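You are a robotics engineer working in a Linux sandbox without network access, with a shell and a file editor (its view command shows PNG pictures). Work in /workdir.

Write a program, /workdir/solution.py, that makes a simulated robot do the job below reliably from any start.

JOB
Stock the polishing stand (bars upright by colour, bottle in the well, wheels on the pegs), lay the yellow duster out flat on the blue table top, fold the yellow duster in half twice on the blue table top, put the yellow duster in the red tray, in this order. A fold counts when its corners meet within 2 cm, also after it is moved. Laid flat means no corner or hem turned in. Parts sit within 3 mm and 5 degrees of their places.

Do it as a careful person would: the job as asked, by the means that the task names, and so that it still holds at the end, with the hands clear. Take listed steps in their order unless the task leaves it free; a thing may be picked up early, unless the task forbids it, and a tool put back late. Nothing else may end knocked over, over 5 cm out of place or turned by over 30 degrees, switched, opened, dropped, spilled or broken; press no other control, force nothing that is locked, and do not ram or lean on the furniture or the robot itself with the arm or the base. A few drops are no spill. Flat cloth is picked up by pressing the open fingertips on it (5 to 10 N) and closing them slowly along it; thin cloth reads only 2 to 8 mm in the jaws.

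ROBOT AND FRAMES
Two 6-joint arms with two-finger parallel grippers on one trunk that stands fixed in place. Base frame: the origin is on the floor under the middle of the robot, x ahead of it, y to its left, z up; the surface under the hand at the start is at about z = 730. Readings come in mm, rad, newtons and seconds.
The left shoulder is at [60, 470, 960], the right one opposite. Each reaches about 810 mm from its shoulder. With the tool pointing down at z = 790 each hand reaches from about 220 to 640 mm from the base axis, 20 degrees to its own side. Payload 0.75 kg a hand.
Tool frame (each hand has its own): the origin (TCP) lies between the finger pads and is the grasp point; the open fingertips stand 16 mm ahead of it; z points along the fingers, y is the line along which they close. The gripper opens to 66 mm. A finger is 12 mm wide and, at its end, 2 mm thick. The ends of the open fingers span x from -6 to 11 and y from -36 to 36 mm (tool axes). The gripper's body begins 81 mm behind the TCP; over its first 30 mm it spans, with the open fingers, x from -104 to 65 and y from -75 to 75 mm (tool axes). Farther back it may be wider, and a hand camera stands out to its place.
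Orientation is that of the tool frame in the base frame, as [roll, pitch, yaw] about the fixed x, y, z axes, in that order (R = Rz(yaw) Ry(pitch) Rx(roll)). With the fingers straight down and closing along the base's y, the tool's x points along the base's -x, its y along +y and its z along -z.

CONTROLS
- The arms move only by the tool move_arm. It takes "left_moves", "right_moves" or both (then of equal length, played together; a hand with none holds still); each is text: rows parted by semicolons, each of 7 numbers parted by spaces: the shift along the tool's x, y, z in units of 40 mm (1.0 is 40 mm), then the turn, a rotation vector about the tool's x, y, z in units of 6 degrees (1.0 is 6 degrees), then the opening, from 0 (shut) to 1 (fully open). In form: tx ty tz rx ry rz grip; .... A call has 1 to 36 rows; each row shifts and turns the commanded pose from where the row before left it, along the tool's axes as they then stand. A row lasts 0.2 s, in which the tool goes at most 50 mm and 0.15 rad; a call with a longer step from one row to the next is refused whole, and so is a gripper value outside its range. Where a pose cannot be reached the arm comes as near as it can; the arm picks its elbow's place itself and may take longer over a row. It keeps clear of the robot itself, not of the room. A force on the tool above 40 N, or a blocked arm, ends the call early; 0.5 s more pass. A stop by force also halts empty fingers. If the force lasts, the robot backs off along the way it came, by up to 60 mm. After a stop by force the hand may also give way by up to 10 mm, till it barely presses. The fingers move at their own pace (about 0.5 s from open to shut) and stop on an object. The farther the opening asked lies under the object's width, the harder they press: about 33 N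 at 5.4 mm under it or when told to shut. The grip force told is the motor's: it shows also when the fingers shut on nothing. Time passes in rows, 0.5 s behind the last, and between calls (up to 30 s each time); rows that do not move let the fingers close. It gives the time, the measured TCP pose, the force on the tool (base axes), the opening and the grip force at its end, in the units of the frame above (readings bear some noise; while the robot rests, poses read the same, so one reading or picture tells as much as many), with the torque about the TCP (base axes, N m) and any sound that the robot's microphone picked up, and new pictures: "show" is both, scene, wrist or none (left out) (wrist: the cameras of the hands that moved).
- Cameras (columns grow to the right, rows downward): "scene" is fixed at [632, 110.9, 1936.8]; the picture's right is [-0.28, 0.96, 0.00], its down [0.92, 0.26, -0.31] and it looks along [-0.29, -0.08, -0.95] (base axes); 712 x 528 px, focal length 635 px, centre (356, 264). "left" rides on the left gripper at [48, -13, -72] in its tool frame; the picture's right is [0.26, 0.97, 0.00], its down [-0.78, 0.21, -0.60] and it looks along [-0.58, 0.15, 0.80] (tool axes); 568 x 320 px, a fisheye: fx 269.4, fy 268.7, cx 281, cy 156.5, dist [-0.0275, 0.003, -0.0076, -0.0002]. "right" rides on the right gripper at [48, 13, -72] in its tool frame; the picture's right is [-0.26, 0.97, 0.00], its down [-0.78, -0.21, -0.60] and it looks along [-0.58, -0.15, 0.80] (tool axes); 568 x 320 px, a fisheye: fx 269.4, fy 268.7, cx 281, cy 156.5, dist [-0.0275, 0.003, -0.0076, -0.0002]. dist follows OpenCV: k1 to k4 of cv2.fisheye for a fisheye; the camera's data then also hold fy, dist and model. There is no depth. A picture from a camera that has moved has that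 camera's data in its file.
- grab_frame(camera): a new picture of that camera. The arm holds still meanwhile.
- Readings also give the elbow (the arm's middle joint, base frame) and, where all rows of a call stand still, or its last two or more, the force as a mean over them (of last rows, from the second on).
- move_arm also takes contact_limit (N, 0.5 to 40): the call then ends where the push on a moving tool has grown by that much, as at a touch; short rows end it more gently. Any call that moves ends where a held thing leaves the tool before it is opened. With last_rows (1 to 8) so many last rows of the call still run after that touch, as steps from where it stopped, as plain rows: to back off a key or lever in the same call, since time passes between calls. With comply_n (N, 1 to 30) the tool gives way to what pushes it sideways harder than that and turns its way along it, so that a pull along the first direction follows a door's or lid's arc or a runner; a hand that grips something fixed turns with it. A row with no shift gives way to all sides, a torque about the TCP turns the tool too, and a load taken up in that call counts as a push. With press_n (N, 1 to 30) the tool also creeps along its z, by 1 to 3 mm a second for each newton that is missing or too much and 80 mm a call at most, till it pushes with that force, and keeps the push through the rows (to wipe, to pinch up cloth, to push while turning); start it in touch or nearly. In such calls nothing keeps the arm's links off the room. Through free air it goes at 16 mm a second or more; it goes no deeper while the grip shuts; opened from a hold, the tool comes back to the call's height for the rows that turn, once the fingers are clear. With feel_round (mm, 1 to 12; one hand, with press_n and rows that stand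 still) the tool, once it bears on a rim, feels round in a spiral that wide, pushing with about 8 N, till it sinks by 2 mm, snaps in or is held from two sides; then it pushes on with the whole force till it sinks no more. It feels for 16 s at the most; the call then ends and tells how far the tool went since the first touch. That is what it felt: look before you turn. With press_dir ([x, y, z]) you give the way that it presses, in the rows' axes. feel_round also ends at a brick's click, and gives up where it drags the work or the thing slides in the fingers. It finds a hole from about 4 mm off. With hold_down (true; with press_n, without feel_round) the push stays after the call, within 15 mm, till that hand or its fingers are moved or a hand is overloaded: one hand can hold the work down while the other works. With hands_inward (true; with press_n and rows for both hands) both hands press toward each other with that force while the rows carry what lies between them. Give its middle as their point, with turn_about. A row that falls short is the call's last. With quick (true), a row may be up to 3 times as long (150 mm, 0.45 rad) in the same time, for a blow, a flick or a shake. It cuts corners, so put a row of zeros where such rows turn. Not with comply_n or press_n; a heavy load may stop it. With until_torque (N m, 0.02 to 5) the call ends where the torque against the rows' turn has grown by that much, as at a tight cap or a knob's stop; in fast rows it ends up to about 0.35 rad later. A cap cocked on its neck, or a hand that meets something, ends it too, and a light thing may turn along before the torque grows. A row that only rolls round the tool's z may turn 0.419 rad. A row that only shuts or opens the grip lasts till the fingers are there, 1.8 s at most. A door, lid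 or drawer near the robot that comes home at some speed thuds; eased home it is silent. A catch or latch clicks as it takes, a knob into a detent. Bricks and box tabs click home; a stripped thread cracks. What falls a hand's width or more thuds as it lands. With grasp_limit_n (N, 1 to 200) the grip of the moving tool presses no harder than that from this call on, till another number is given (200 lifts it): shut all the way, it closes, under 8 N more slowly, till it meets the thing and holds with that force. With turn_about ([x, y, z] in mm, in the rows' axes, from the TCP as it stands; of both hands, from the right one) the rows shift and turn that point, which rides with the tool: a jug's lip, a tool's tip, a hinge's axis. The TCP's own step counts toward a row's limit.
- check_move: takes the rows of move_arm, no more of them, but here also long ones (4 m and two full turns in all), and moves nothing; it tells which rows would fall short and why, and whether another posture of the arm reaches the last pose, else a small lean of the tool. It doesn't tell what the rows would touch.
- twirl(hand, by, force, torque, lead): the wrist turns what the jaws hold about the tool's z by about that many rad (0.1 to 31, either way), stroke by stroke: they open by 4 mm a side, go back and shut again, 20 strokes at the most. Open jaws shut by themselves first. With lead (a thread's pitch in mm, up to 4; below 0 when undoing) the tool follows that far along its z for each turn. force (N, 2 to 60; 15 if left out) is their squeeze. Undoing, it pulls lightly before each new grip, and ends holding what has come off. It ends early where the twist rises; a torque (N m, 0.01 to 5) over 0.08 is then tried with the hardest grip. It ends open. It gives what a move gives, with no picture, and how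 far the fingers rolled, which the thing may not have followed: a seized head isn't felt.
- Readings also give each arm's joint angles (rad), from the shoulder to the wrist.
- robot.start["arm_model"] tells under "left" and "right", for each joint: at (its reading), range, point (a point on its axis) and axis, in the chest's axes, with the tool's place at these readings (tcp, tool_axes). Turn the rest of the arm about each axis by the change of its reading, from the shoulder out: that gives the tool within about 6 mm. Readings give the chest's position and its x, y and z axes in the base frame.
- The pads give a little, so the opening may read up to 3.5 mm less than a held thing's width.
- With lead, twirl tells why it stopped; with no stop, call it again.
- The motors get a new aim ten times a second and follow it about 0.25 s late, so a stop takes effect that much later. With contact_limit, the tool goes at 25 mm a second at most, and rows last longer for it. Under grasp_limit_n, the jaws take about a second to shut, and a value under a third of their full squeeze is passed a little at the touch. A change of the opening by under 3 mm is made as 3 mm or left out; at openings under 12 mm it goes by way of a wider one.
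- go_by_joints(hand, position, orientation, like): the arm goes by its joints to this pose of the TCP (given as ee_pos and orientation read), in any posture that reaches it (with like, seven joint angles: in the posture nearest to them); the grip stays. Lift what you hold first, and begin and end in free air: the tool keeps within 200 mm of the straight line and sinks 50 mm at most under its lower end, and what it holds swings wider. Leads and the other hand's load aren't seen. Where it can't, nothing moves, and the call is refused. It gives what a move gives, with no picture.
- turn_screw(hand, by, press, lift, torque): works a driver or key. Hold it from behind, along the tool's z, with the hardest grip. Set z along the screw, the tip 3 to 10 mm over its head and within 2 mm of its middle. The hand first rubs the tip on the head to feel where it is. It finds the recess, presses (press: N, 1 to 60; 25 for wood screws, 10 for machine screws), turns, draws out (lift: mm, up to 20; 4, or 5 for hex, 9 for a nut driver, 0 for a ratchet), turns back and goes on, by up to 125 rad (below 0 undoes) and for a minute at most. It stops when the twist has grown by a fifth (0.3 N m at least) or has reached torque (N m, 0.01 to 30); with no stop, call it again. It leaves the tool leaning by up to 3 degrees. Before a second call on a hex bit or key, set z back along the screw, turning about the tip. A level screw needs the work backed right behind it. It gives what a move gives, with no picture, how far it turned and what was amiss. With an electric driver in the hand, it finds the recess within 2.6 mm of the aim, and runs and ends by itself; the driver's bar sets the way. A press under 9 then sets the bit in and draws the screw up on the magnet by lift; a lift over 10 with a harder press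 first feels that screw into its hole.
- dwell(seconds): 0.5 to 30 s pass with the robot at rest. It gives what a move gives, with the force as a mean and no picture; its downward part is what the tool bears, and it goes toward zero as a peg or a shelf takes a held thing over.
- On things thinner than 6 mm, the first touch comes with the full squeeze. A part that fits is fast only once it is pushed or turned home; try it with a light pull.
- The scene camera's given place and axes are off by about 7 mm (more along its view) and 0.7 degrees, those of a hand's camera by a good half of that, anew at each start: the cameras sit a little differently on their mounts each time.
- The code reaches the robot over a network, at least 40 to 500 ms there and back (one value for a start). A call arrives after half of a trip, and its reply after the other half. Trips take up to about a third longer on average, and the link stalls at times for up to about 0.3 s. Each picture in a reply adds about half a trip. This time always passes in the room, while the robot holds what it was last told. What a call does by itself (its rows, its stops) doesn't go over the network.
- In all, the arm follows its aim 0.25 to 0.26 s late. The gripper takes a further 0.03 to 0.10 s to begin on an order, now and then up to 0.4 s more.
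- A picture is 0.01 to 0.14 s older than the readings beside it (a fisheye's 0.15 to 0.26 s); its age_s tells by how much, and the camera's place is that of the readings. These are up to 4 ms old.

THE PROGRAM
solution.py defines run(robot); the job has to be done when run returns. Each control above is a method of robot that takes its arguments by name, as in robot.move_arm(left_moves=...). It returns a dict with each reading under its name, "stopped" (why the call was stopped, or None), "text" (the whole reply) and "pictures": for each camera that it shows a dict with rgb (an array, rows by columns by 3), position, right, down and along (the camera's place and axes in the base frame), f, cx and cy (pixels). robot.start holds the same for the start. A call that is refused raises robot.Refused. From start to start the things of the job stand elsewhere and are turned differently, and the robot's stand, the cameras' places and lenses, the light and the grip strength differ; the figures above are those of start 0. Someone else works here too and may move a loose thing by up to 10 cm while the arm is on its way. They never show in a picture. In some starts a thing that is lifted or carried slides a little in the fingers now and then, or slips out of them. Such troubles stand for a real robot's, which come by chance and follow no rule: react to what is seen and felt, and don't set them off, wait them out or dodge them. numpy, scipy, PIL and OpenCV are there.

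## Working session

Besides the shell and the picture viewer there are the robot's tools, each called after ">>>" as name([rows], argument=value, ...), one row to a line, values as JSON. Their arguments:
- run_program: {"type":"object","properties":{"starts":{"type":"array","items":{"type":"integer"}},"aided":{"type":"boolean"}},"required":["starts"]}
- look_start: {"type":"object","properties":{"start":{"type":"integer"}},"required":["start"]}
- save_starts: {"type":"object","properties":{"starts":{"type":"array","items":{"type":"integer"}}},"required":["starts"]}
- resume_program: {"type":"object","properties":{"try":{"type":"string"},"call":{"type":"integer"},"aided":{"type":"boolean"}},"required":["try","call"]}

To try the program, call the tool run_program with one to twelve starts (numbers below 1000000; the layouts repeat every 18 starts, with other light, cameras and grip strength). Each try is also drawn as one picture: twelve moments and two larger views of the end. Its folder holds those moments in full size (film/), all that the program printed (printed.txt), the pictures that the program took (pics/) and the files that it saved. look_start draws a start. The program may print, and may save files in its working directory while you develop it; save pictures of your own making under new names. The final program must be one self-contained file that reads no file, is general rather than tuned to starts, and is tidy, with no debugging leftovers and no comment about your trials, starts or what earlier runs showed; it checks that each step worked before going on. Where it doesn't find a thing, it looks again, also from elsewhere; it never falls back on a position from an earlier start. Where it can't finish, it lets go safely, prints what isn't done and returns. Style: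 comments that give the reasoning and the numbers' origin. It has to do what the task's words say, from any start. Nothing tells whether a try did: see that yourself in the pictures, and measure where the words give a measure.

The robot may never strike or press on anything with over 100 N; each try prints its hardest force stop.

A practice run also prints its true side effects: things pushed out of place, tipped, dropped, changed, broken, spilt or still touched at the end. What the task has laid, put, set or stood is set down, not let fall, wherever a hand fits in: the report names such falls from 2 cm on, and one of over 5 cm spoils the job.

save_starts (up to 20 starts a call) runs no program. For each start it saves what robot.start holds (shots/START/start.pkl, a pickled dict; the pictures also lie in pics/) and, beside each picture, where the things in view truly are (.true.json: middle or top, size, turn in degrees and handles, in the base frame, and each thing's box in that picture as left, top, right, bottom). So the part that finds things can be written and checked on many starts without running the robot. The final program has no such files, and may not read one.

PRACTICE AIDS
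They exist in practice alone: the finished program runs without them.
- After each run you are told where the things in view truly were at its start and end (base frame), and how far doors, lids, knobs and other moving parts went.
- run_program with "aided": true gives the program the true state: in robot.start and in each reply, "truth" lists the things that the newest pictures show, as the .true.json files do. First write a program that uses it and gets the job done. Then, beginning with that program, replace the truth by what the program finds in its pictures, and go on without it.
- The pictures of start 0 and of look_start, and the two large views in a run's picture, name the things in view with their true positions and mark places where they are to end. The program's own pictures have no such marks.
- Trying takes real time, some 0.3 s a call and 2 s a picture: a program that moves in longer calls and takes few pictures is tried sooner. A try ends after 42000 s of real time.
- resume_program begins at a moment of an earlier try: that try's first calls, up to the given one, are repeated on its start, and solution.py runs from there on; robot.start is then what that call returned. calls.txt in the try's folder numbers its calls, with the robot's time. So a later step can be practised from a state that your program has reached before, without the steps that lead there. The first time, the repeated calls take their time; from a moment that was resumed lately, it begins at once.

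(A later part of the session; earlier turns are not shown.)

```bash
cd /workdir && cat src/30_world.py dev/main_f1.py dev/debug.py dev/exp.py dev/main_g4.py b.sh
```

```text
# ---------------------------------------------------------------- the fixed things and calibration

# The stand in its own frame (middle of the plate, on the table), measured in close pictures of it.
PLATE_HALF, PLATE_TOP, RACK_TOP, PEG_TOP = (62.0, 130.0), 8.0, 26.5, 38.0
STAND_BOX = (-62.0, 62.0, -130.0, 130.0, 0.0, RACK_TOP)
RACK = (11.3, 62.3, -70.5, 130.4)
POCKETS = [(36.7, 28.0 + 60.1 * k) for k in (-1, 0, 1)]
TAG_X, TAG_HALF = (13.7, 21.4), 17.0
WELL, WELL_RADIUS = (35.0, -100.0), 23.0
PEGS = [(-25.0, 85.2 * k) for k in (1, 0, -1)]
BAR_COLOURS = ("blue", "green", "brown")


def stand_edges():
    (x, y), z = PLATE_HALF, PLATE_TOP
    edges = [edge_line((-x, -y, z), (-x, y, z), (1, 0, 0), RED),
             edge_line((-x, -y, z), (10, -y, z), (0, 1, 0), RED),
             edge_line((-x, y, z), (5, y, z), (0, -1, 0), RED),
             edge_box(*RACK, RACK_TOP, RED, 1),
             edge_ring((*WELL, RACK_TOP - 0.6), WELL_RADIUS, RED, 1),
             edge_ring((WELL[0] - 0.2, WELL[1], RACK_TOP - 0.6), 16.8, RED, -1)]
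    for px, py in POCKETS:
        edges.append(edge_box(*TAG_X, py - TAG_HALF, py + TAG_HALF, RACK_TOP, (0.5, 0.2, 0.3), -1, 2.5))
        # The far wall's chamfer is bright, so that edge shows 1.6 mm short of the opening's.
        edges.append(edge_box(px - 12.6, px + 10.7, py - 19.0, py + 19.0, RACK_TOP, GREEN, -1))
    return np.vstack(edges)


def table_edges():
    """The near edge and both ends of the blue top; the far edge lies in the wall's shade."""
    x, y = TABLE_HALF - 0.7             # the rim is a little rounded
    return np.vstack([edge_line((-x, -y, 0), (-x, y, 0), (1, 0, 0), BLUISH, 10),
                      edge_line((-x, -y, 0), (x, -y, 0), (0, 1, 0), BLUE, 10),
                      edge_line((-x, y, 0), (x, y, 0), (0, -1, 0), BLUE, 10)])


def fingertip_edges(width):
    """The outline of both fingertips as the hand camera sees it, in the tool frame."""
    edges = []
    for side in (-1, 1):
        near, far = np.array([8.2, side * width / 2, TIP]), np.array([-1.4, side * width / 2, TIP])
        edges += [edge_line(near, far, (0, -side, 0), LIGHT, 0.8),
                  edge_line(near + (0, side * 0.5, 0), near + (1.4, side * 9.0, -14), (0, 0, 1), LIGHT, 1.2),
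                  edge_line(far, far + (-2.1, 0, -14), (0, -side, 0), LIGHT, 1.2)]
    return np.vstack(edges)


STAND_EDGES, TABLE_EDGES = stand_edges(), table_edges()


def finger_bodies(width):
    """Corner points of two convex bodies that hold the fingers, in the tool frame."""
    return [np.array([(x, side * (width / 2 + y), z) for z, xs, ys in
                      ((TIP, (-2, 9), (0, 2)), (-35, (-11, 16), (0, 36)), (-62, (-16, 24), (0, 46)))
                      for x in xs for y in ys]) for side in (-1, 1)]


def box_points(x0, x1, y0, y1, z0, z1):
    return np.array(list(itertools.product((x0, x1), (y0, y1), (z0, z1))), float)


def arm_bodies(arm):
    """Corner points of convex bodies that hold an arm, in the base frame."""
    elbow, wrist = arm.joints_at(arm.q)
    cube, pose = box_points(-55, 55, -55, 55, -55, 55), arm.pose
    return [np.vstack([cube + arm.shoulder, cube + elbow]), np.vstack([cube + elbow, cube + wrist]),
            pose(box_points(-115, 70, -80, 80, -200, -60)), *(pose(body) for body in finger_bodies(arm.width))]


class World(Mover):
    """The robot with what its cameras have learnt about its own errors and the fixed things.

    The joints' readings are off by a constant angle each, and every camera sits a little off its
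    given place. All of these are fitted together to the edges of the stand and of the table.
    """

    # How far each unknown may be expected to be off: a little over what the robot's description gives.
    SPREAD = {"scene": [6.0, 6.0, 12.0] + [0.7 * DEG] * 3, "stand": [50.0, 50.0, 0.2], "table": [50.0, 50.0, 0.2]}
    for hand in ("left", "right"):
        SPREAD[hand] = [0.7 * DEG] * 3 + [3 * DEG] * 3
        SPREAD[hand + " mount"] = [4.0, 4.0, 6.0] + [0.3 * DEG] * 3

    def __init__(self, robot):
        super().__init__(robot)
        self.errors = {name: np.zeros(len(spread)) for name, spread in self.SPREAD.items()}
        pictures = robot.start["pictures"]
        self.given = {"scene": given_pose(pictures["scene"])}
        for arm in self.arms:
            self.given[arm.name] = arm.read_pose.inv() * given_pose(pictures[arm.name])
        self.sightings, self.references = [], {}
        self.tag_votes = np.zeros((len(POCKETS), len(BAR_COLOURS)))

    def mount(self, arm, errors=None):
        """The hand camera in the tool frame."""
        error = (errors or self.errors)[arm.name + " mount"]
        return self.given[arm.name].moved(error[:3], error[3:])

    def camera_pose(self, arm, read_q, errors):
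        if arm is None:
            return self.given["scene"].moved(errors["scene"][:3], errors["scene"][3:])
        return arm.forward(read_q + errors[arm.name]) * self.mount(arm, errors)

    def thing_pose(self, name, errors=None):
        return on_table(*(self.given[name] + (errors or self.errors)[name]))

    @property
    def stand(self):
        return self.thing_pose("stand")

    @property
    def table(self):
        return self.thing_pose("table")

    def look(self, arm=None):
        """A new picture from an arm's camera, or from the scene camera."""
        name = arm.name if arm else "scene"
        picture = self.robot.grab_frame(camera=name)["pictures"][name]
        read_q = arm.read_q if arm else None
        view = View(picture, self.camera_pose(arm, read_q, self.errors))
        view.arm, view.read_q = arm, read_q
        if arm:
            rows, columns = np.indices(view.clear.shape)
            view.clear = np.hypot(columns - view.lens.centre[0], rows - view.lens.centre[1]) < 265   # the lens's rim
            for body in finger_bodies(arm.width):
                view.cover(arm.pose(body), 3)
        else:
            for body in arm_bodies(self.left) + arm_bodies(self.right):
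                view.cover(body, 0)
            view.cover(box_points(-240, PLATFORM_X, -590, 590, PLATFORM_Z - 60, PLATFORM_Z), 0)
        if name not in self.references:
            self.references[name] = view.table_chroma(self.over_table(view.spots(), -10))
        view.reference = self.references[name]
        return view

    def over_table(self, points, margin=0.0):
        """Which points lie over the blue top, widened by `margin`; till that is found, right ahead."""
        if "table" not in self.given:
            return (np.abs(points[..., :2] - (450, 100)) < (200, 400)).all(-1)
        return (np.abs(self.table.inv()(points)[..., :2]) < TABLE_HALF + margin).all(-1)

    def seen_from(self, view, thing, errors=None):
        """The camera's pose in a thing's frame."""
        errors = errors or self.errors
        if thing == "fingers":
            return self.mount(view.arm, errors)
        return self.thing_pose(thing, errors).inv() * self.camera_pose(view.arm, view.read_q, errors)

    def adjust(self, scale=0.6):
        """Fit all errors to all sightings."""
        names = list(self.SPREAD)
        spread = np.concatenate([self.SPREAD[name] for name in names])
        cuts = np.cumsum([len(self.SPREAD[name]) for name in names])[:-1]

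        def residuals(x):
            errors = dict(zip(names, np.split(x, cuts)))
            # Neighbouring samples share their errors, so each counts for less than its own 0.3 px.
            return np.concatenate([x / spread] + [
                softened(matches.misses(self.seen_from(matches.view, thing, errors)), scale) * 0.7
                for thing, matches in self.sightings])

        x = least_squares(residuals, np.concatenate([self.errors[name] for name in names]),
                          x_scale=spread, max_nfev=12).x
        self.errors = dict(zip(names, np.split(x, cuts)))
        for arm in self.arms:
            arm.offset = self.errors[arm.name]

    def sight_stand(self, view, search):
        """Match the stand's edges, from a camera whose direction may be `search` off. True if found."""
        guess = self.seen_from(view, "stand")
        steps = np.arange(-search, search + 1e-6, 0.8 * DEG) if search else [0.0]
        rolls = (-3 * DEG, 0.0, 3 * DEG) if search else [0.0]
        trials = [guess * Pose(R=rot(turn)) for turn in itertools.product(steps, steps, rolls)]
        trials.sort(key=lambda pose: -edge_score(view, pose, STAND_EDGES[::2]))
        fits = []
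        for trial in trials[:4]:
            x, hits, sought = fit_edges(view, STAND_EDGES, lambda x: trial.moved(x[:3], x[3:]),
                                        [10.0] * 3 + [0.05] * 3, (6, 4, 3, 2))
            fits.append((hits, sought, trial.moved(x[:3], x[3:])))
        hits, sought, pose = max(fits, key=lambda fit: fit[0])
        note("stand seen", view.arm.name, hits, sought)
        if hits < max(50, 0.5 * sought):
            return False
        self.sightings.append(("stand", Matches(view, pose, STAND_EDGES, 2)))
        for k, (_, y) in enumerate(POCKETS):
            pixels = view.project([(np.mean(TAG_X), y + dy, RACK_TOP) for dy in range(-12, 13, 4)], pose)
            columns, rows = np.rint(pixels[view.shows(pixels)]).astype(int).T
            self.tag_votes[k] += [view.painted(colour)[rows, columns].sum() for colour in BAR_COLOURS]
        return True

    def sight_fingers(self, views):
        """Match the fingertips' outline, which ties the camera's mount to the jaws.

        In the mean of several pictures the dark fingers stay sharp and all else blurs to grey.
        """
        arm = views[0].arm
        mean = View(dict(views[0].picture, rgb=np.mean([view.rgb for view in views], 0)), views[0].pose)
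        mean.arm = arm
        edges, guess = fingertip_edges(arm.width), self.given[arm.name]
        trials = [guess.moved(shift) for shift in itertools.product(range(-10, 11), range(-8, 9), range(-12, 13, 4))]
        trial = max(trials, key=lambda pose: edge_score(mean, pose, edges[::2]))
        x, hits, sought = fit_edges(mean, edges, trial.moved, [3.0] * 3, (6, 4, 3, 2))
        note("fingers seen", arm.name, hits, sought, trial.moved(x).p - guess.p)
        if hits > 0.5 * sought:
            self.sightings += 2 * [("fingers", Matches(mean, trial.moved(x), edges, 2))]

    def sight_table(self, view, reach):
        matches = Matches(view, self.seen_from(view, "table"), TABLE_EDGES, reach)
        self.sightings.append(("table", matches))

    def park(self, *arms):
        """Beside the shoulders the hands hide nothing of the table from above."""
        paths = {}
        for arm in arms or self.arms:
            outward = np.sign(arm.shoulder[1])
            goal = Pose(arm.shoulder + (215, outward * 170, 10), hand_turn(outward * 20 * DEG))
            if norm(arm.pose.p - goal.p) > 40:
                paths[arm] = arm.swing(goal)
        if paths:
            self.play(paths)

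    def find_table_and_stand(self, view):
        """First places of both in the scene camera's picture. True if they are found."""
        def best_of(edges, trials, blur):
            return max(trials, key=lambda t: edge_score(view, on_table(*t).inv() * view.pose, edges, blur))

        blue = blobs((norm(view.chroma - view.reference) < 0.09) & view.clear, 5000)
        if not blue:
            return False
        spots = view.lift(mask_pixels(grown(blue[0], -2)), 0)[:, :2]
        middle = np.percentile(spots, (1, 99), axis=0).mean(0)
        trials = itertools.product(middle[0] + np.arange(-60, 61, 10), middle[1] + np.arange(-100, 101, 10),
                                   np.arange(-8, 9, 2) * DEG)
        self.given["table"] = np.array(best_of(TABLE_EDGES[::2], trials, 3.0))

        grey = blobs(grown(grown(view.painted("grey") & self.over_table(view.spots(), -15), -2), 2), 1500)
        if not grey:
            return False
        middle = np.median(view.lift(mask_pixels(grey[0]), 12), 0)
        trials = itertools.product(middle[0] + np.arange(-18, 19, 6), middle[1] + np.arange(-18, 19, 6),
                                   np.arange(-180, 180, 4) * DEG)
        self.given["stand"] = np.array(best_of(STAND_EDGES[::3], trials, 2.0))
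        for reach in (6, 4, 2, 2):
            self.sightings = [("stand", Matches(view, self.seen_from(view, "stand"), STAND_EDGES, reach))]
            self.sight_table(view, 2 * reach)
            self.adjust(reach / 4)
        matches = self.sightings[0][1]
        note("scene stand", matches.hits(self.seen_from(view, "stand")), matches.sought, self.stand.p, self.table.p)
        return matches.hits(self.seen_from(view, "stand")) > 0.45 * matches.sought

    def viewpoint(self, arm, target, yaw, lean, lowest=150.0):
        """The nearest pose in reach whose camera has `target` in the free part of its picture."""
        R = hand_turn(yaw, lean)
        sight = R @ unit(np.array([-0.4, -0.08 * np.sign(self.given[arm.name].p[1]), 0.92]))
        for distance in range(150, 560, 20):
            pose = Pose(target - distance * sight - R @ self.given[arm.name].p, R)
            if (pose.p[2] > TABLE_Z + lowest and arm.room(pose) > 0.03 and pose.p[0] > PLATFORM_X + 60
                    and pose.p[0] < self.table.p[0] + TABLE_HALF[0] - 150):
                return pose
        return None

    def calibrate(self):
        self.park()
        if not any(self.find_table_and_stand(self.look()) for _ in range(3)):
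            raise Failed("the stand and the table were not found")
        # Views of the stand that differ in heading and lean separate the joints' errors;
        # views along the table's edges carry the fit into the rest of the left arm's work space.
        plans = {self.right: [(0, 0), (50, 10), (-45, 0), (80, 25), (10, -20), (25, 30)],
                 self.left: [(-55, 20), (-85, 30), (-30, 35), (-110, 20), (-65, 40)]}
        for arm, turns in plans.items():
            views, seen = [], 0
            for yaw, lean in turns:
                pose = self.viewpoint(arm, self.stand.p, yaw * DEG, lean * DEG)
                if pose is None or seen == 4:
                    continue
                self.play({arm: arm.swing(pose)})
                views.append(self.look(arm))
                if self.sight_stand(views[-1], 2.4 * DEG if seen else 8.8 * DEG):
                    seen += 1
                    self.adjust()
            if not seen:
                raise Failed("the %s hand's camera did not find the stand" % arm.name)
            for spot, yaw in (((-170, -50), -130), ((-150, 330), 70)) if arm is self.left else (((-170, -250), 120),):
                pose = self.viewpoint(arm, self.table((*spot, 0)), yaw * DEG, 0.0)
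                if pose is not None:
                    self.play({arm: arm.swing(pose)})
                    views.append(self.look(arm))
            self.park(arm)
            self.sight_fingers(views)
            earlier = list(self.sightings)
            for reach in (8, 4, 2):
                self.sightings = list(earlier)
                for view in views:
                    self.sight_table(view, reach)
                self.adjust(max(0.6, reach / 4))


def note(*words):
    pass


cloth_truth = checkpoint = note
def run(robot):
    path = resumed(robot)
    w = restore(Folder, robot, path) if path else Folder(Spy(robot))
    try:
        if not path:
            w.calibrate(); w.stock(); note('STOCKED'); checkpoint(w)
        note('bed', w.bed)
        cloth = w.spread(9); note('FLAT')
        for step in (w.fold_across, w.fold_along, w.into_tray):
            step(cloth); w.release()
            cloth, c = report(w, step.__name__); note('GAPS', gaps(c), cloth.frame())
            if step != w.into_tray:
                m, ahead, size = cloth.frame()
                for sy in (1, -1): peek(w, w.left, m + size[0] / 2 * ahead + sy * size[1] / 2 * left_of(ahead), -30, 0)
                w.park()
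    except Exception:
        note(traceback.format_exc())
import pickle, time, traceback
np.set_printoptions(suppress=True, precision=1, linewidth=220)
_OUT = open('out.txt', 'w')
_STATE = {'n': 0, 't': 0, 'log': [], 'w0': time.time()}
def note(*words):
    print('[%d %.0fs %.0fw]' % (_STATE['n'], _STATE['t'], time.time() - _STATE['w0']), *[('%.2f' % w if isinstance(w, float) else w) for w in words], file=_OUT, flush=True)
class Spy:
    def __init__(s, robot): s.r = robot; s.start = robot.start; s.Refused = robot.Refused; s.truth = robot.start.get('truth')
    def __getattr__(s, name):
        def call(**k):
            r = getattr(s.r, name)(**k); _STATE['n'] += 1; _STATE['t'] = r.get('time', _STATE['t'])
            if r.get('truth'): s.truth = r['truth']
            s.last = r
            if r.get('stopped'): note('STOP', r['stopped'][:70])
            ex = [l for l in r['text'].split('\n') if not l.startswith(('time', 'left_', 'right_', 'chest', 'left joints', 'right joints', 'taken', 'stopped', 'stops so far'))]
            if ex: note('TEXT', ' / '.join(ex)[:200])
            return r
        return call
_look = World.look
def _spy_look(self, arm=None):
    v = _look(self, arm)
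    d = dict(rgb=v.rgb.astype(np.uint8), lens=v.lens.__dict__, p=v.pose.p, R=v.pose.R, clear=np.packbits(v.clear), ref=v.reference, name=arm.name if arm else 'scene',
             truth=getattr(self.robot, 'truth', None), hands={a.name: (a.pose.p, a.pose.R, a.width) for a in self.arms}, given={k: self.given[k] + self.errors[k] for k in ('stand', 'table') if k in self.given})
    pickle.dump(d, open('v%03d.pkl' % _STATE['n'], 'wb'))
    v.number = _STATE['n']
    return v
World.look = _spy_look
def save_world(w, f='world.pkl'):
    pickle.dump(dict(errors=w.errors, given={k: (v.p, v.R) if isinstance(v, Pose) else v for k, v in w.given.items()}, refs=w.references), open(f, 'wb'))
class _P(pickle.Pickler):
    def persistent_id(s, o):
        if isinstance(o, Pose): return ('Pose', o.p, o.R)
        if isinstance(o, Part): return ('Part', o.colour, o.pose.p, o.pose.R)
        if isinstance(o, Arm): return ('Arm', o.name)
        if isinstance(o, (View, Matches, Spy)): return ('none',)
        return None
def checkpoint(w, tag=''):
    note('CHECKPOINT', tag)
    d = {k: v for k, v in w.__dict__.items() if k not in ('robot', 'sightings', 'left', 'right', 'arms')}
    _P(open('ck%03d.pkl' % _STATE['n'], 'wb')).dump(dict(w=d, arms={a.name: a.__dict__ for a in w.arms}, n=_STATE['n'], truth=w.robot.truth))
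def restore(cls, robot, path):
    w = cls.__new__(cls); w.robot = Spy(robot); w.left = Arm.__new__(Arm); w.right = Arm.__new__(Arm); w.arms = (w.left, w.right); w.sightings = []
    class U(pickle.Unpickler):
        def persistent_load(s, i): return Pose(i[1], i[2]) if i[0] == 'Pose' else getattr(w, i[1]) if i[0] == 'Arm' else Part(i[1], Pose(i[2], i[3])) if i[0] == 'Part' else None
    d = U(open(path, 'rb')).load(); w.__dict__.update(d['w'])
    for k, v in d['arms'].items(): getattr(w, k).__dict__.update(v)
    _STATE['n'] = d['n']
    if not w.robot.truth: w.robot.truth = d['truth']
    return w
def resumed(robot):
    """The checkpoint, of those named in dev/resume.txt, that fits the state in which this run begins."""
    if robot.start['time'] < 0.5: return None
    class U(pickle.Unpickler):
        def persistent_load(s, i): return i
    def miss(path):
        d = U(open(path, 'rb')).load()
        return sum(norm(d['arms'][n]['read_pose'][1] - robot.start[n + '_ee_pos']) for n in ('left', 'right'))
    paths = ['/workdir/runs/' + l.strip() for l in open('/workdir/dev/resume.txt') if l.strip()]
    best = min(paths, key=miss); note('resumed', best, miss(best))
    return best
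def true(w, name): return [t for t in (w.robot.truth or []) if t['name'] == name]
def cloth_truth(w, tag=''):
    if tag in ('tent', 'sheet', 'laid') or tag.endswith('!'): w.look()
    t = true(w, 'yellow duster')
    if not t: note(tag, 'no cloth truth'); return None
    c = np.array(t[0]['own_corners']); c[:, 2] -= 730
    note(tag, 'CLOTH', c.astype(int).tolist(), 'sides', np.round(norm(c - np.roll(c, -1, 0))).astype(int).tolist(), 'top', t[0]['top_z'] - 730, 'open', t[0].get('lies_open'))
    return c
def lay(w, arms, y, apart, x0, x1, L, headings=None, speed=18, z1=8):
    """hands hang at x0, sweep, end at x1"""
    d = np.sign(x1 - x0); run = abs(x1 - x0); sweep = run - L + 25
    st = [(8, L + 12), (sweep, L - 35), (sweep + 0.62 * (run - sweep), 0.5 * L), (run - 18, 25), (run, z1)]
    w.carry({arm: [at((x0 + d * s, y + side * apart / 2), h) for s, h in st] for arm, side in arms}, speed=speed, headings=headings)
def iron(w, outs, span=36):
    for arm, out in outs.items():
        w.press(arm, 3, tips(arm)[2] - TABLE_Z - 3)
        here = arm.pose; widths = np.array([13., 20, 27, 34, 40])
        w.play({arm: [here.moved(np.r_[out * k / 2, 0]) for k in widths]}, {arm: widths}, pressing=True, press_n=3, press_dir=list(arm.aim_R.T @ -UP))
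        w.go(arm, hovering(arm.pose, FLIGHT), speed=15)
def report(w, tag):
    cloth = w.duster(); c = cloth_truth(w, tag); r = cloth.rectangle()
    note('RECT', np.round(r).tolist(), sides_of(r), cloth.shortfall(r), cloth.area ** .5); checkpoint(w)
    return cloth, c
def near_pair(c):
    k = min(range(4), key=lambda k: c[k, 0] + c[k - 1, 0]); a, b = c[k, :2], c[k - 1, :2]
    a, b = (a, b) if a[1] > b[1] else (b, a); u = unit(a - b); n = np.array([u[1], -u[0]])
    return (a, unit(n - u)), (b, unit(n + u))
def gaps(c):
    return {(i, j): round(norm((c[i] - c[j])[:2])) for i in range(4) for j in range(i) if norm(c[i] - c[j]) < 90}
def quad(cloth):
    """near-right, near-left, far-left, far-right"""
    r = cloth.rectangle(); pts = [k.point for k in cloth.corners()]
    out = []
    for p in r:
        q = min(pts, key=lambda q: norm(q - p)) if pts else p
        out.append(q if norm(q - p) < 15 else p)
    m = r.mean(0)
    return np.array(sorted(out, key=lambda p: np.arctan2(*(p - m)[::-1]) % (2 * np.pi)))[[2, 1, 0, 3]]
def peek(w, arm, spot, yaw, lean=0., lowest=90):
    pose = w.viewpoint(arm, at(spot, 0), yaw * DEG, lean * DEG, lowest)
    if pose: w.fly(arm, pose, opening=66); return w.look(arm)
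def state(w, tag):
    w.park(); w.look(); return cloth_truth(w, tag)
def side_peek(w, arm, spot, yaw, lean):
    try: return peek(w, arm, spot, yaw, lean, 45)
    except Exception: note(traceback.format_exc())
def any_pose(w, spot, along, turns, span):
    for arm in w.arms:
        pose = w.pinch_pose(arm, spot, along, turns, span)
        if pose: return arm, pose
def touch(w, arm, pose, opening, force):
    w.fly(arm, hovering(pose, 75), opening=opening)
    w.go(arm, hovering(pose, 18), speed=15); w.play({arm: [pose.raised(9)]}); w.press(arm, force, 8); note('touch', arm.name, tips(arm))
def iron2(w, pin, out, wide=64., tilt=2.5):
    arm, pose = any_pose(w, pin + 7 * out, left_of(out), (0, 10, -10), 14)
    R = rot(tilt * DEG * np.cross(np.r_[out, 0], UP)) @ pose.R; pose = Pose(pose(PINCH) - R @ PINCH, R)
    touch(w, arm, pose, 14, 5); w.look(arm)
    here = arm.pose; widths = np.arange(19, wide + 1, 5.)
    w.play({arm: [here.moved(np.r_[out * (k - 14) / 2, 0]) for k in widths]}, {arm: widths}, pressing=True, press_n=5, press_dir=list(arm.aim_R.T @ -UP))
    note('ironed', tips(arm)); w.look(arm)
    w.go(arm, hovering(arm.pose, 70), speed=15)
def run(robot):
    w = restore(Folder, robot, resumed(robot))
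    try:
        c = state(w, 'start'); L, R = w.left, w.right
        out = unit(c[3, :2] - c[:, :2].mean(0))
        arm, pose = any_pose(w, c[3, :2] + 6 * out, out, (0, 15, -15, 30, -30), 0)
        touch(w, arm, pose, 0, 4)
        w.play({arm: line(arm.pose, arm.pose.moved(np.r_[-35 * out, 0]), 6)}, pressing=True, press_n=4, press_dir=list(arm.aim_R.T @ -UP))
        w.go(arm, hovering(arm.pose, 70), speed=15)
        c = state(w, 'rolled')
        pose = w.pinch_pose(L, np.array([460., 120.]), X, (0,), 66); touch(w, L, pose, 66, 3)
        w.play({L: line(L.pose, L.pose.moved((45, -20, 0)), 8)}, pressing=True, press_n=3, press_dir=list(L.aim_R.T @ -UP))
        w.go(L, hovering(L.pose, FLIGHT)); c = state(w, 'shifted')
        cloth = w.duster(); hem, grip, exact = w.best_grip(cloth, True); note(hem.corner.point, hem.end, exact)
        w.sweep_out(w.pinch_both(*grip, HEM_SPAN) - 3); w.release(); c = state(w, 'flipped')
        for k in (3, 1, 0):
            cloth = w.duster(); r = cloth.rectangle(); p = min(r, key=lambda p: norm(p - c[k, :2])); out = unit(p - r.mean(0))
            side_peek(w, L, c[k, :2], -40, 10)
            depth = max(0, (p - c[k, :2]) @ out); note('corner', k, p, c[k], depth)
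            try: iron2(w, p - (depth + 24) * out, out)
            except TypeError: note('no pose')
            side_peek(w, L, c[k, :2], -40, 10); c = state(w, 'ironed %d' % k)
    except Exception:
        note(traceback.format_exc())
#!/bin/sh
cat dev/exp.py dev/$1.py > /tmp/main.py && python3 build.py /tmp/main.py
```

```bash
cd /workdir && ls runs | tail -20 && ls runs/030_start8 | head -20 && grep -n "^\[3[6-9][0-9] \|^\[4[0-2][0-9] " runs/030_start8/out.txt | cut -c1-230 | head -50; sed -n 378,392p runs/030_start8/calls.txt | cut -c1-200
```

```text
029_start0
029_start12
029_start2
029_start3
029_start7
029_start8
030_start0
030_start1
030_start10
030_start12
030_start2
030_start3
030_start7
030_start8
031_start0
032_start0
033_start0
034_start0
035_start0
036_start0
calls.txt
ck287.pkl
ck288.pkl
ck300.pkl
ck317.pkl
ck329.pkl
ck350.pkl
ck362.pkl
ck381.pkl
ck398.pkl
ck415.pkl
film
film.png
out.txt
pics
printed.txt
solution.py
v002.pkl
v004.pkl
v006.pkl
185:[360 718s 1034w] DID TWTST
186:[362 722s 1039w] SPREAD? CLOTH [[460, 194, 1], [638, 328, 21], [468, 113, 5], [401, 16, 6]] sides [224, 275, 118, 188] top 31.00 open 0.66
187:[362 722s 1039w] RECT [196.1 329.4] 69.58 237.79 [(2.3, 0.5), (0.8, 1.0), (3.9, 0.0)] [(299, True), (299, True), (183, False), (166, False), (158, False), (159, False)]
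188:[362 722s 1039w] CHECKPOINT 
189:[362 722s 1040w] HEM [398.3  14.8] [386.1 197.5] 0.96 TWTSTW
190:[366 734s 1053w] pressed right [408.7  32.9 734.1] [0.5 3.3 4.1] [-6.  -9.1  8.5] heading 93.83 lean 12.00
191:[367 745s 1095w] pinched right [2.2 4.7 4. ] [ 4.4  4.8 10.6] 1.60
192:[371 754s 1123w] pressed left [399.2 180.3 732.5] [ 3.8 -2.2  2.5] [-5.7  2.7  8.9] heading 93.83 lean 12.00
193:[372 756s 1135w] pinched left [ 4.8 -4.3  2.5] [-0.8  1.3  8. ] 2.20
194:[374 763s 1167w] sheet CLOTH [[647, 176, 210], [707, 226, 8], [641, 35, 20], [640, 35, 296]] sides [217, 202, 276, 165] top 296.00 open 0.14
195:[374 763s 1167w] run 373.96 141.23
196:[376 771s 1200w] laid CLOTH [[296, 239, 1], [563, 236, 18], [547, 45, 1], [294, 65, 22]] sides [268, 192, 255, 175] top 33.00 open 0.69
197:[378 776s 1212w] DID TWTSTW
198:[381 784s 1219w] SPREAD? CLOTH [[296, 239, 1], [563, 236, 18], [547, 45, 1], [264, 43, 9]] sides [268, 192, 283, 199] top 32.00 open 0.72
199:[381 784s 1219w] RECT [285.4 224.3] 38.02 249.98 [(0.6, 0.9), (2.3, 0.2), (1.5, 0.7)] [(283, True), (283, True), (195, False), (145, False), (193, False), (144, False)]
200:[381 784s 1219w] CHECKPOINT 
201:[381 784s 1220w] HEM [546.2  44.1] [263.3  41.2] 0.87 TWTSTWS
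202:[385 795s 1232w] pressed left [534.2  54.2 733.6] [ 2.1 -1.3  3.6] [-7.9  7.7  8.4] heading -9.41 lean 18.00
203:[386 802s 1264w] pinched left [ 5.4 -2.2  3.5] [-1.2  2.3  8.4] 2.20
204:[387 807s 1287w] TEXT right hand out of reach, approached as far as the arm can: row 22 (row 22: the arm would meet the other arm; short by 17.0 mm and 0.017 rad)
205:[388 808s 1291w] TEXT right hand out of reach, approached as far as the arm can: row 1 (row 1: the arm would meet the other arm; short by 4.0 mm and 0.0 rad)
206:[389 808s 1294w] TEXT right hand out of reach, approached as far as the arm can: row 1 (row 1: the arm would meet the other arm; short by 31.0 mm and 0.017 rad)
207:[390 810s 1298w] TEXT right hand out of reach, approached as far as the arm can: row 2 (row 2: the arm would meet the robot's body; short by 0.0 mm and 0.0 rad)
208:[390 810s 1298w] pressed right [286.6  23.6 824.6] [  8.9 -28.   94.7] [-1.2 -5.3  0.5] heading 0.59 lean 0.00
209:[391 811s 1306w] TEXT right hand out of reach, approached as far as the arm can: row 5 (row 5: the arm would meet the robot's body; short by 0.0 mm and 0.0 rad)
210:[391 811s 1306w] pinched right [  8.7 -28.   90.5] [1.1 2.9 1.6] 0.00
211:[391 811s 1306w] LOST TWTSTWS ['pinch_both', 'pinch', 'check_hold']
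212:[398 827s 1350w] SPREAD? CLOTH [[296, 241, 1], [565, 241, 19], [555, 38, 7], [293, 20, 10]] sides [270, 204, 263, 221] top 31.00 open 0.72
213:[398 827s 1350w] RECT [290.3 234.2] 31.63 251.11 [(3.7, 0.4), (0.8, 0.6), (2.6, 0.3), (1.4, 1.0)] [(263, True), (263, True), (205, False), (145, False), (191, False), (204, False), (162, False), (146, False)]
214:[398 827s 1350w] CHECKPOINT 
215:[398 827s 1352w] HEM [554.   38.5] [291.9  18.3] 0.59 TWTSTWSS
216:[402 838s 1363w] pressed left [542.   47.4 734.3] [ 3.1 -1.7  4.3] [-7.9  8.7 10.1] heading -5.60 lean 24.00
217:[403 844s 1394w] pinched left [ 6.2 -0.5  4.1] [-5.5  5.8  9. ] 3.10
218:[404 849s 1411w] TEXT right hand out of reach, approached as far as the arm can: row 22 (row 22: the arm would meet the other arm; short by 4.0 mm and 0.0 rad)
219:[405 850s 1413w] TEXT right hand out of reach, approached as far as the arm can: row 1 (row 1: the arm would meet the other arm; short by 3.0 mm and 0.0 rad)
220:[406 851s 1415w] TEXT right hand out of reach, approached as far as the arm can: row 1 (row 1: the arm would meet the other arm; short by 34.0 mm and 0.017 rad)
221:[407 852s 1417w] TEXT right hand out of reach, approached as far as the arm can: row 1 (row 1: the arm would meet the robot's body; short by 2.0 mm and 0.0 rad)
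222:[407 852s 1417w] pressed right [291.   20.6 803.7] [-15.8  -9.8  73.7] [-1.9 -6.7  2.8] heading 4.40 lean 12.00
223:[408 853s 1422w] TEXT right hand out of reach, approached as far as the arm can: row 5 (row 5: the arm would meet the robot's body; short by 0.0 mm and 0.0 rad)
224:[408 853s 1422w] pinched right [-15.6  -8.5  71.9] [-0.7 -1.5  2.6] 0.00
225:[408 853s 1422w] LOST TWTSTWSS ['pinch_both', 'pinch', 'check_hold']
226:[415 869s 1453w] SPREAD? CLOTH [[297, 243, 1], [567, 244, 19], [554, 28, 12], [291, 20, 10]] sides [271, 217, 263, 223] top 31.00 open 0.75
227:[415 869s 1454w] RECT [289.7 236.3] 21.96 255.13 [(3.8, 0.2), (2.5, 0.3), (1.5, 1.0), (2.2, 0.3)] [(264, True), (264, True), (142, False), (215, False), (216, False), (196, False), (165, False), (148, False)]
228:[415 869s 1454w] CHECKPOINT 
229:[415 869s 1455w] HEM [290.   18.3] [553.4  31.2] 0.96 TWTSTWSSS
230:[419 880s 1466w] pressed left [539.8  40.8 734.1] [ 2.1 -0.9  4.1] [-7.8  7.   9.4] heading -7.18 lean 24.00
231:[420 887s 1492w] pinched left [ 5.4 -2.3  3.9] [-0.9  0.4  8. ] 4.70
232:[422 893s 1513w] TEXT right hand out of reach, approached as far as the arm can: row 1 (row 1: the arm would meet the other arm; short by 4.0 mm and 0.0 rad)
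233:[423 894s 1516w] TEXT right hand out of reach, approached as far as the arm can: row 1 (row 1: the arm would meet the other arm; short by 37.0 mm and 0.017 rad)
234:[424 895s 1518w] TEXT right hand out of reach, approached as far as the arm can: row 2 (row 2: the arm would meet the robot's body; short by 0.0 mm and 0.0 rad)
378 776.0 s move_arm
379 779.4 s move_arm
380 784.2 s move_arm
381 784.2 s grab_frame
382 790.3 s move_arm
383 792.1 s move_arm
384 793.0 s move_arm
385 794.8 s move_arm
386 801.9 s move_arm
387 806.9 s move_arm
388 807.7 s move_arm
389 808.5 s move_arm
390 809.5 s move_arm
391 811.4 s move_arm
392 812.6 s move_arm
```

```bash
cd /workdir && cat dev/dry.py dev/t22.py dev/off.py dev/sv.py dev/lg.py; grep -n "def hovering" -A8 src/50_stock.py; grep -n "def find_tray" -A22 src/*.py
```

```text
"""dry run helpers: restore a checkpoint with a fake robot that follows paths exactly"""
from off import *
import types
def restore(path):
    w=Folder.__new__(Folder); w.left=Arm.__new__(Arm); w.right=Arm.__new__(Arm); w.arms=(w.left,w.right); w.sightings=[]
    class U(pickle.Unpickler):
        def persistent_load(s,i): return Pose(i[1],i[2]) if i[0]=='Pose' else getattr(w,i[1]) if i[0]=='Arm' else Part(i[1],Pose(i[2],i[3])) if i[0]=='Part' else None
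    d=U(open(path,'rb')).load(); w.__dict__.update(d['w'])
    for k,v in d['arms'].items(): getattr(w,k).__dict__.update(v)
    w.truth=d['truth']; w.log=[]
    def play(paths,openings=None,pressing=False,**o):
        for arm,path in paths.items():
            qs=np.array([arm.q]+[arm.solve(p) for p in path]); jump=np.abs(np.diff(qs,axis=0)).max()
            if jump>0.5: print('   JUMP',arm.name,jump.round(2))
            arm.read_q=arm.solve(path[-1])-arm.offset
            if openings and arm in openings: arm.width=arm.opening=max(2.5,np.atleast_1d(openings[arm])[-1])
        w.log.append(paths)
    def still(openings,rows=1,**o):
        for arm,v in openings.items(): arm.width=arm.opening=max(2.5,np.atleast_1d(v)[-1])
    w.play=play; w.hold_still=still; w.press=lambda arm,f,way: play({arm:[arm.pose.raised(-9)]})
    return w
def note(*a):
    if a[0] not in ('pressed','pinched') or (a[0]=='pressed' and VERB): print('  ',*[('%.2f'%x if isinstance(x,float) else x) for x in a])
VERB=False
lib.note=note
import traceback; lib.traceback=traceback
from dry import *
import time,dry
class C:
    def nearest(s,p): return p
class K: pass
for name in ('029_start3/ck217','029_start12/ck180','029_start7/ck335','029_start0/ck178','029_start2/ck205'):
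    print('=====',name)
    w=restore('/workdir/runs/%s.pkl'%name); b=w.bed; print('bed',b,'far',w.farthest)
    d,n=name.split('/ck'); c=cloth_in(load('/workdir/runs/%s/v%s.pkl'%(d,n)))
    t=time.time(); print('trail'); w.trail(c); w.release()
    for tag,p,ang,L,side in [('W',(-75,-130),0,115,1),('W',(-75,-130),90,115,-1),('W',(-75,-130),45,130,1),('W',(-30,-60),110,105,-1),('W',(-30,-60),10,130,1),
                        ('S',(-145,-145),0,285,1),('S',(-145,-30),0,285,-1),('L',(-135,-145),90,290,-1),('L',(-60,-145),110,290,-1)]:
        k=K(); k.point=b+p; e=k.point+L*rot_z(ang*DEG)[:2,0]; h=Hem(k,e,side,L>280); t=time.time()
        g=w.hem_grip(C(),h,tag=='L')
        print(tag,p,ang,L,g and [(round((q(PINCH)[:2]-k.point)@h.way),round(heading_of(q)/DEG),round(np.arccos(min(1,-q.R[2,2]))/DEG)) for q in g],round(time.time()-t,1))
        if not g: continue
        a=w.pinch_both(*g,HEM_SPAN)
        if tag=='S': w.sweep_out(a-3)
        else: w.lay_back(a-3,b[1]-0.5*max(0,262-a))
        w.release()
from lib import *
import lib,pickle,glob,sys
sys.path.insert(0,'/workdir')
from mont import mont
np.set_printoptions(suppress=True,precision=1,linewidth=220)
def load(f):
    d=pickle.load(open(f,'rb'));L=d['lens']
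    pic=dict(rgb=d['rgb'],f=L['focal'][0],fy=L['focal'][1],cx=L['centre'][0],cy=L['centre'][1],dist=L['dist'])
    v=View(pic,Pose(d['p'],d['R']));v.clear=np.unpackbits(d['clear'])[:v.clear.size].reshape(v.clear.shape)>0;v.reference=d['ref'];v.d=d;v.name=d['name'];v.truth=d['truth']
    v.hands={k:Pose(p,R) for k,(p,R,w) in d['hands'].items()}
    return v
def img(v,s=1): return cv2.resize(v.rgb.astype(np.uint8),None,fx=s,fy=s,interpolation=cv2.INTER_CUBIC)
def dots(im,px,s=1,c=(255,0,255),r=1):
    for u in np.atleast_2d(px):
        if abs(u).max()<5000: cv2.circle(im,tuple(((u+.5)*s-.5).round().astype(int).tolist()),r,c,-1)
    return im
def show(ims,cols=2,s=1,labels=None,out='/workdir/v/a.png'): mont(ims,cols,s,out,labels)
"""python3 dev/sv.py cols res run:num,num|all|tag=a,b ... : top-view crops (scene), true corners marked; tags come from out.txt"""
import sys,re,os; sys.path.insert(0,'/workdir/dev')
from off import *
def topview(v,res=1.2,h=2,marks=True):
    tx,ty=v.d['given']['table'][:2]
    xs=np.arange(190,620,res); ys=np.arange(ty-210,ty+250,res)+float(os.environ.get("DY",0))
    P=np.stack([*np.meshgrid(xs,ys,indexing='ij'),np.full((len(xs),len(ys)),730.+h)],-1)
    px=v.project(P).astype(np.float32)
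    im=cv2.remap(v.rgb.astype(np.uint8),px[...,0],px[...,1],cv2.INTER_CUBIC)
    if marks:
        for t in v.truth or []:
            if t['name']=='yellow duster':
                for k,c in enumerate(t['own_corners']):
                    q=v.lift(v.project(np.array(c)),h); u=(int((q[1]-ys[0])/res),int((q[0]-xs[0])/res))
                    cv2.circle(im,u,2,(255,0,255),-1); cv2.putText(im,'%d:%d'%(k,c[2]-730),(u[0]+4,u[1]-3),0,.35,(255,0,255),1)
    return im
if __name__=='__main__':
    ims=[];labels=[]
    for a in sys.argv[3:]:
        run,nums=a.split(':')
        for d in sorted(glob.glob('/workdir/runs/%s'%run) or glob.glob('/workdir/runs/%s*'%run)):
            if nums.startswith('tag='):
                ns=[int(l[1:].split()[0]) for l in open(d+'/out.txt') if re.search(r'\] (%s)\S* CLOTH'%nums[4:].replace(',','|'),l)]
                have=[int(f[-7:-4]) for f in glob.glob(d+'/v*.pkl')]
                fs=[d+'/v%03d.pkl'%max(h for h in have if h<=n) for n in ns]
            else: fs=sorted(glob.glob(d+'/v*.pkl')) if nums=='all' else [d+'/v%03d.pkl'%int(n) for n in nums.split(',')]
            for f in fs:
                v=load(f); labels.append(d.split('start')[-1]+' '+f[-7:-4]); res=float(sys.argv[2])
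                ims.append(topview(v,res) if v.name=='scene' else cv2.resize(img(v),None,fx=460/res/568,fy=460/res/568,interpolation=cv2.INTER_AREA))
    show(ims,int(sys.argv[1]),1,labels)
"""python3 dev/lg.py run [pattern] : compact cloth log"""
import sys,glob,re
for d in sorted(glob.glob('/workdir/runs/%s*'%sys.argv[1])):
    L=open(d+'/out.txt').read().split('\n'); k=[i for i,l in enumerate(L) if 'STOCKED' in l]
    print('==',d.split('/')[-1])
    for l in L[(k[0] if k else 0):]:
        if len(sys.argv)>2 and not re.search(sys.argv[2],l): continue
        l=re.sub(r'^\[(\d+) \S+ \S+\]',r'\1',l); l=re.sub(r'(\d)\.0(?=[,\]])',r'\1',l).replace(', ',',').replace('CLOTH ','')
        l=re.sub(r'(\d\d\.)\d+',lambda m:m.group(1)[:-1],l); l=re.sub(r' +',' ',l)
        print(l[:int(sys.argv[3]) if len(sys.argv)>3 else 150])
34:def hovering(tool, height):
35-    """The tool drawn back along the fingers till their tips are so high over the table."""
36-    tips = tool((TIP_X, 0, TIP))[2] - TABLE_Z
37-    return tool.backed(max(0.0, height - tips) / -tool.R[2, 2])
38-
39-
40-class Seat:
41-    """A part's place. `rim` is how far over it the part meets the pocket, well or peg."""
42-
src/40_parts.py:166:    def find_tray(self, view):
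src/40_parts.py-167-        """The tray is the one large red thing on the table. True if it is found."""
src/40_parts.py-168-        for blob, area in patches(view, "red", self.over_table(view.spots(), 10)):
src/40_parts.py-169-            if area > 15000:
src/40_parts.py-170-                outline, (x, y, _) = Outline(view, blob), view.lift(mask_pixels(blob).mean(0), 10)
src/40_parts.py-171-                fits = [outline.fit(TRAY, lambda v: on_table(x + v[0], y + v[1], yaw + v[2]), (40, 40, 1.0))
src/40_parts.py-172-                        for yaw in (0.0, 45 * DEG)]
src/40_parts.py-173-                best = max(fits, key=lambda pose: outline.match(pose(TRAY)))
src/40_parts.py-174-                if outline.match(best(TRAY)) > 0.85:
src/40_parts.py-175-                    self.tray = on_table(*best.p[:2], wrap(best.yaw, np.pi / 2))
src/40_parts.py-176-                    return True
src/40_parts.py-177-        return False
src/40_parts.py-178-
src/40_parts.py-179-    def on_stand(self, points, margin=0.0):
src/40_parts.py-180-        return (np.abs(self.stand.inv()(points)[..., :2]) < np.add(PLATE_HALF, margin)).all(-1)
src/40_parts.py-181-
src/40_parts.py-182-    def parts_seen(self, view):
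src/40_parts.py-183-        region = self.over_table(view.spots(), 10) | self.over_table(view.spots(80), 10)
src/40_parts.py-184-        stand = view.silhouette(self.stand(box_points(*STAND_BOX)))
src/40_parts.py-185-        for body in [part.points for part in self.seated] + [self.tray(TRAY)]:
src/40_parts.py-186-            region &= ~grown(view.silhouette(body), 3)
src/40_parts.py-187-        region &= ~grown(grown(view.painted("yellow"), -1), 4)      # the duster's shaded folds look brown
src/40_parts.py-188-        seen = []
```

```bash
cd /workdir && grep -h -o "would meet the [a-z' ]*" runs/*/out.txt | sort | uniq -c; grep -l "other arm" runs/*/out.txt; cat > dev/t23.py <<'E'
from dry import *
w=restore('/workdir/runs/030_start8/ck381.pkl')
L,R=w.arms
print(L.upper,L.fore,L.hand,L.shoulder)
def seg(arm,pose):
    e,wr=arm.joints_at(arm.solve(pose)); return e,wr,pose.p
def pts(a,b): return a+np.linspace(0,1,30)[:,None]*(b-a)
for lp,rp in [(tips_at(np.array([534,54,733.]),-9.4*DEG,18*DEG),tips_at(np.array([286.6,23.6,824.6]),0.6*DEG,0)),(tips_at(np.array([542,47,734.]),-5.6*DEG,24*DEG),tips_at(np.array([291,20.6,803.7]),4.4*DEG,12*DEG)),
   (tips_at(np.array([534,54,733.]),-9.4*DEG,18*DEG),tips_at(np.array([278,52,733]),0.6*DEG,0))]:
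    a,b=seg(L,lp),seg(R,rp); print(a,b)
    for i in range(2):
        for j in range(2):
            print(i,j,norm(pts(a[i],a[i+1])[:,None]-pts(b[j],b[j+1])).min().round())
E
cd dev && python3 t23.py; grep -h "other arm" ../runs/0*/out.txt | cut -c1-150 | head -30
```

```text
      8 would meet the other arm
      6 would meet the robot's body
runs/030_start8/out.txt
305.8400562385509 299.96468125431034 199.72924172489115 [ 60. 470. 960.]
(array([ 270.2,  262.7, 1039.9]), array([471.4,  64.4, 939.2]), array([532.3,  54.3, 749.3])) (array([ 168.5, -237. , 1125.8]), array([ 290. ,   23.6, 1040.3]), array([290. ,  23.6, 840.6]))
0 0 168.0
0 1 156.0
1 0 212.0
1 1 186.0
(array([ 264.2,  257.1, 1040.9]), array([457.8,  55.3, 932.5]), array([538.6,  47.3, 750. ])) (array([ 150.3, -237.9, 1137.7]), array([ 249.6,   17.4, 1015.4]), array([291. ,  20.6, 820.1]))
0 0 180.0
0 1 167.0
1 0 227.0
1 1 190.0
(array([ 270.2,  262.7, 1039.9]), array([471.4,  64.4, 939.2]), array([532.3,  54.3, 749.3])) (array([ 172.7, -204.2, 1060.9]), array([281.4,  52. , 948.7]), array([281.4,  52. , 749. ]))
0 0 146.0
0 1 146.0
1 0 191.0
1 1 190.0
[387 807s 1287w] TEXT right hand out of reach, approached as far as the arm can: row 22 (row 22: the arm would meet the other arm; short by 17.0 mm an
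[388 808s 1291w] TEXT right hand out of reach, approached as far as the arm can: row 1 (row 1: the arm would meet the other arm; short by 4.0 mm and 0
[389 808s 1294w] TEXT right hand out of reach, approached as far as the arm can: row 1 (row 1: the arm would meet the other arm; short by 31.0 mm and 
[404 849s 1411w] TEXT right hand out of reach, approached as far as the arm can: row 22 (row 22: the arm would meet the other arm; short by 4.0 mm and
[405 850s 1413w] TEXT right hand out of reach, approached as far as the arm can: row 1 (row 1: the arm would meet the other arm; short by 3.0 mm and 0
[406 851s 1415w] TEXT right hand out of reach, approached as far as the arm can: row 1 (row 1: the arm would meet the other arm; short by 34.0 mm and 
[422 893s 1513w] TEXT right hand out of reach, approached as far as the arm can: row 1 (row 1: the arm would meet the other arm; short by 4.0 mm and 0
[423 894s 1516w] TEXT right hand out of reach, approached as far as the arm can: row 1 (row 1: the arm would meet the other arm; short by 37.0 mm and 
```

View /workdir/runs/030_start8/film.png

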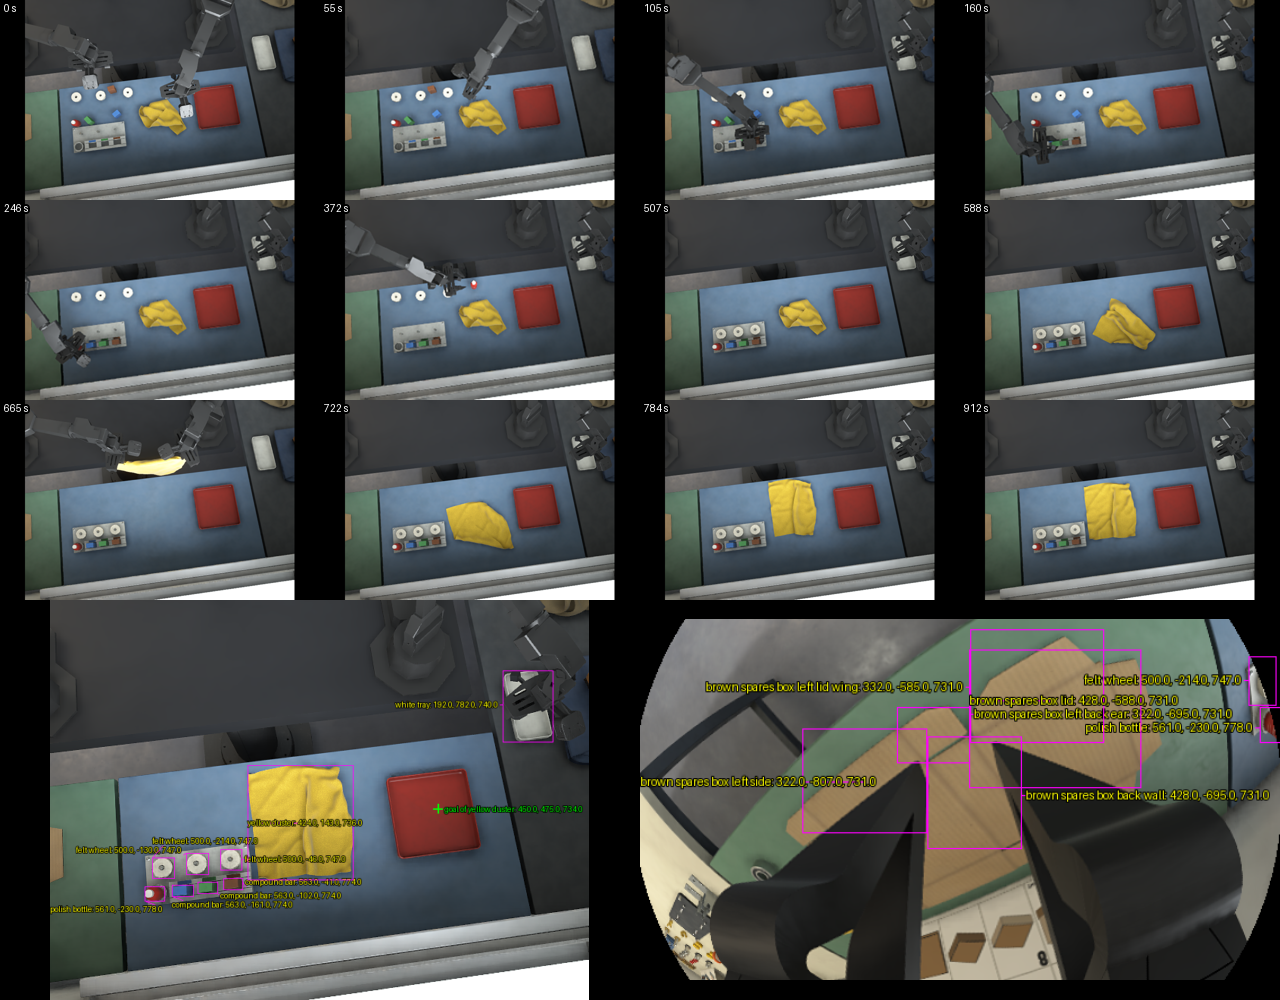

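```bash
cd /workdir
for d in 0 1 10 12 2 3 7 8; do grep -h "DID\|LOST" runs/030_start$d/out.txt | tail -1 | cut -c1-80; done; python3 dev/sv.py 10 2.4 "030:tag=SPREAD"
```

```text
[346 919s 1895w] DID TWSLLSLLS
[340 874s 1672w] DID TWWLTTTLS
[361 912s 1818w] DID TSSTWWSLS
[318 736s 1433w] DID WTTSSSTTT
[304 765s 1529w] DID TTTTSTSTT
[315 793s 1395w] DID TTTTTTTTT
[340 839s 1659w] DID TWTWTWTWS
[425 896s 1524w] LOST TWTSTWSSS ['pinch_both', 'pinch', 'check_hold']
```

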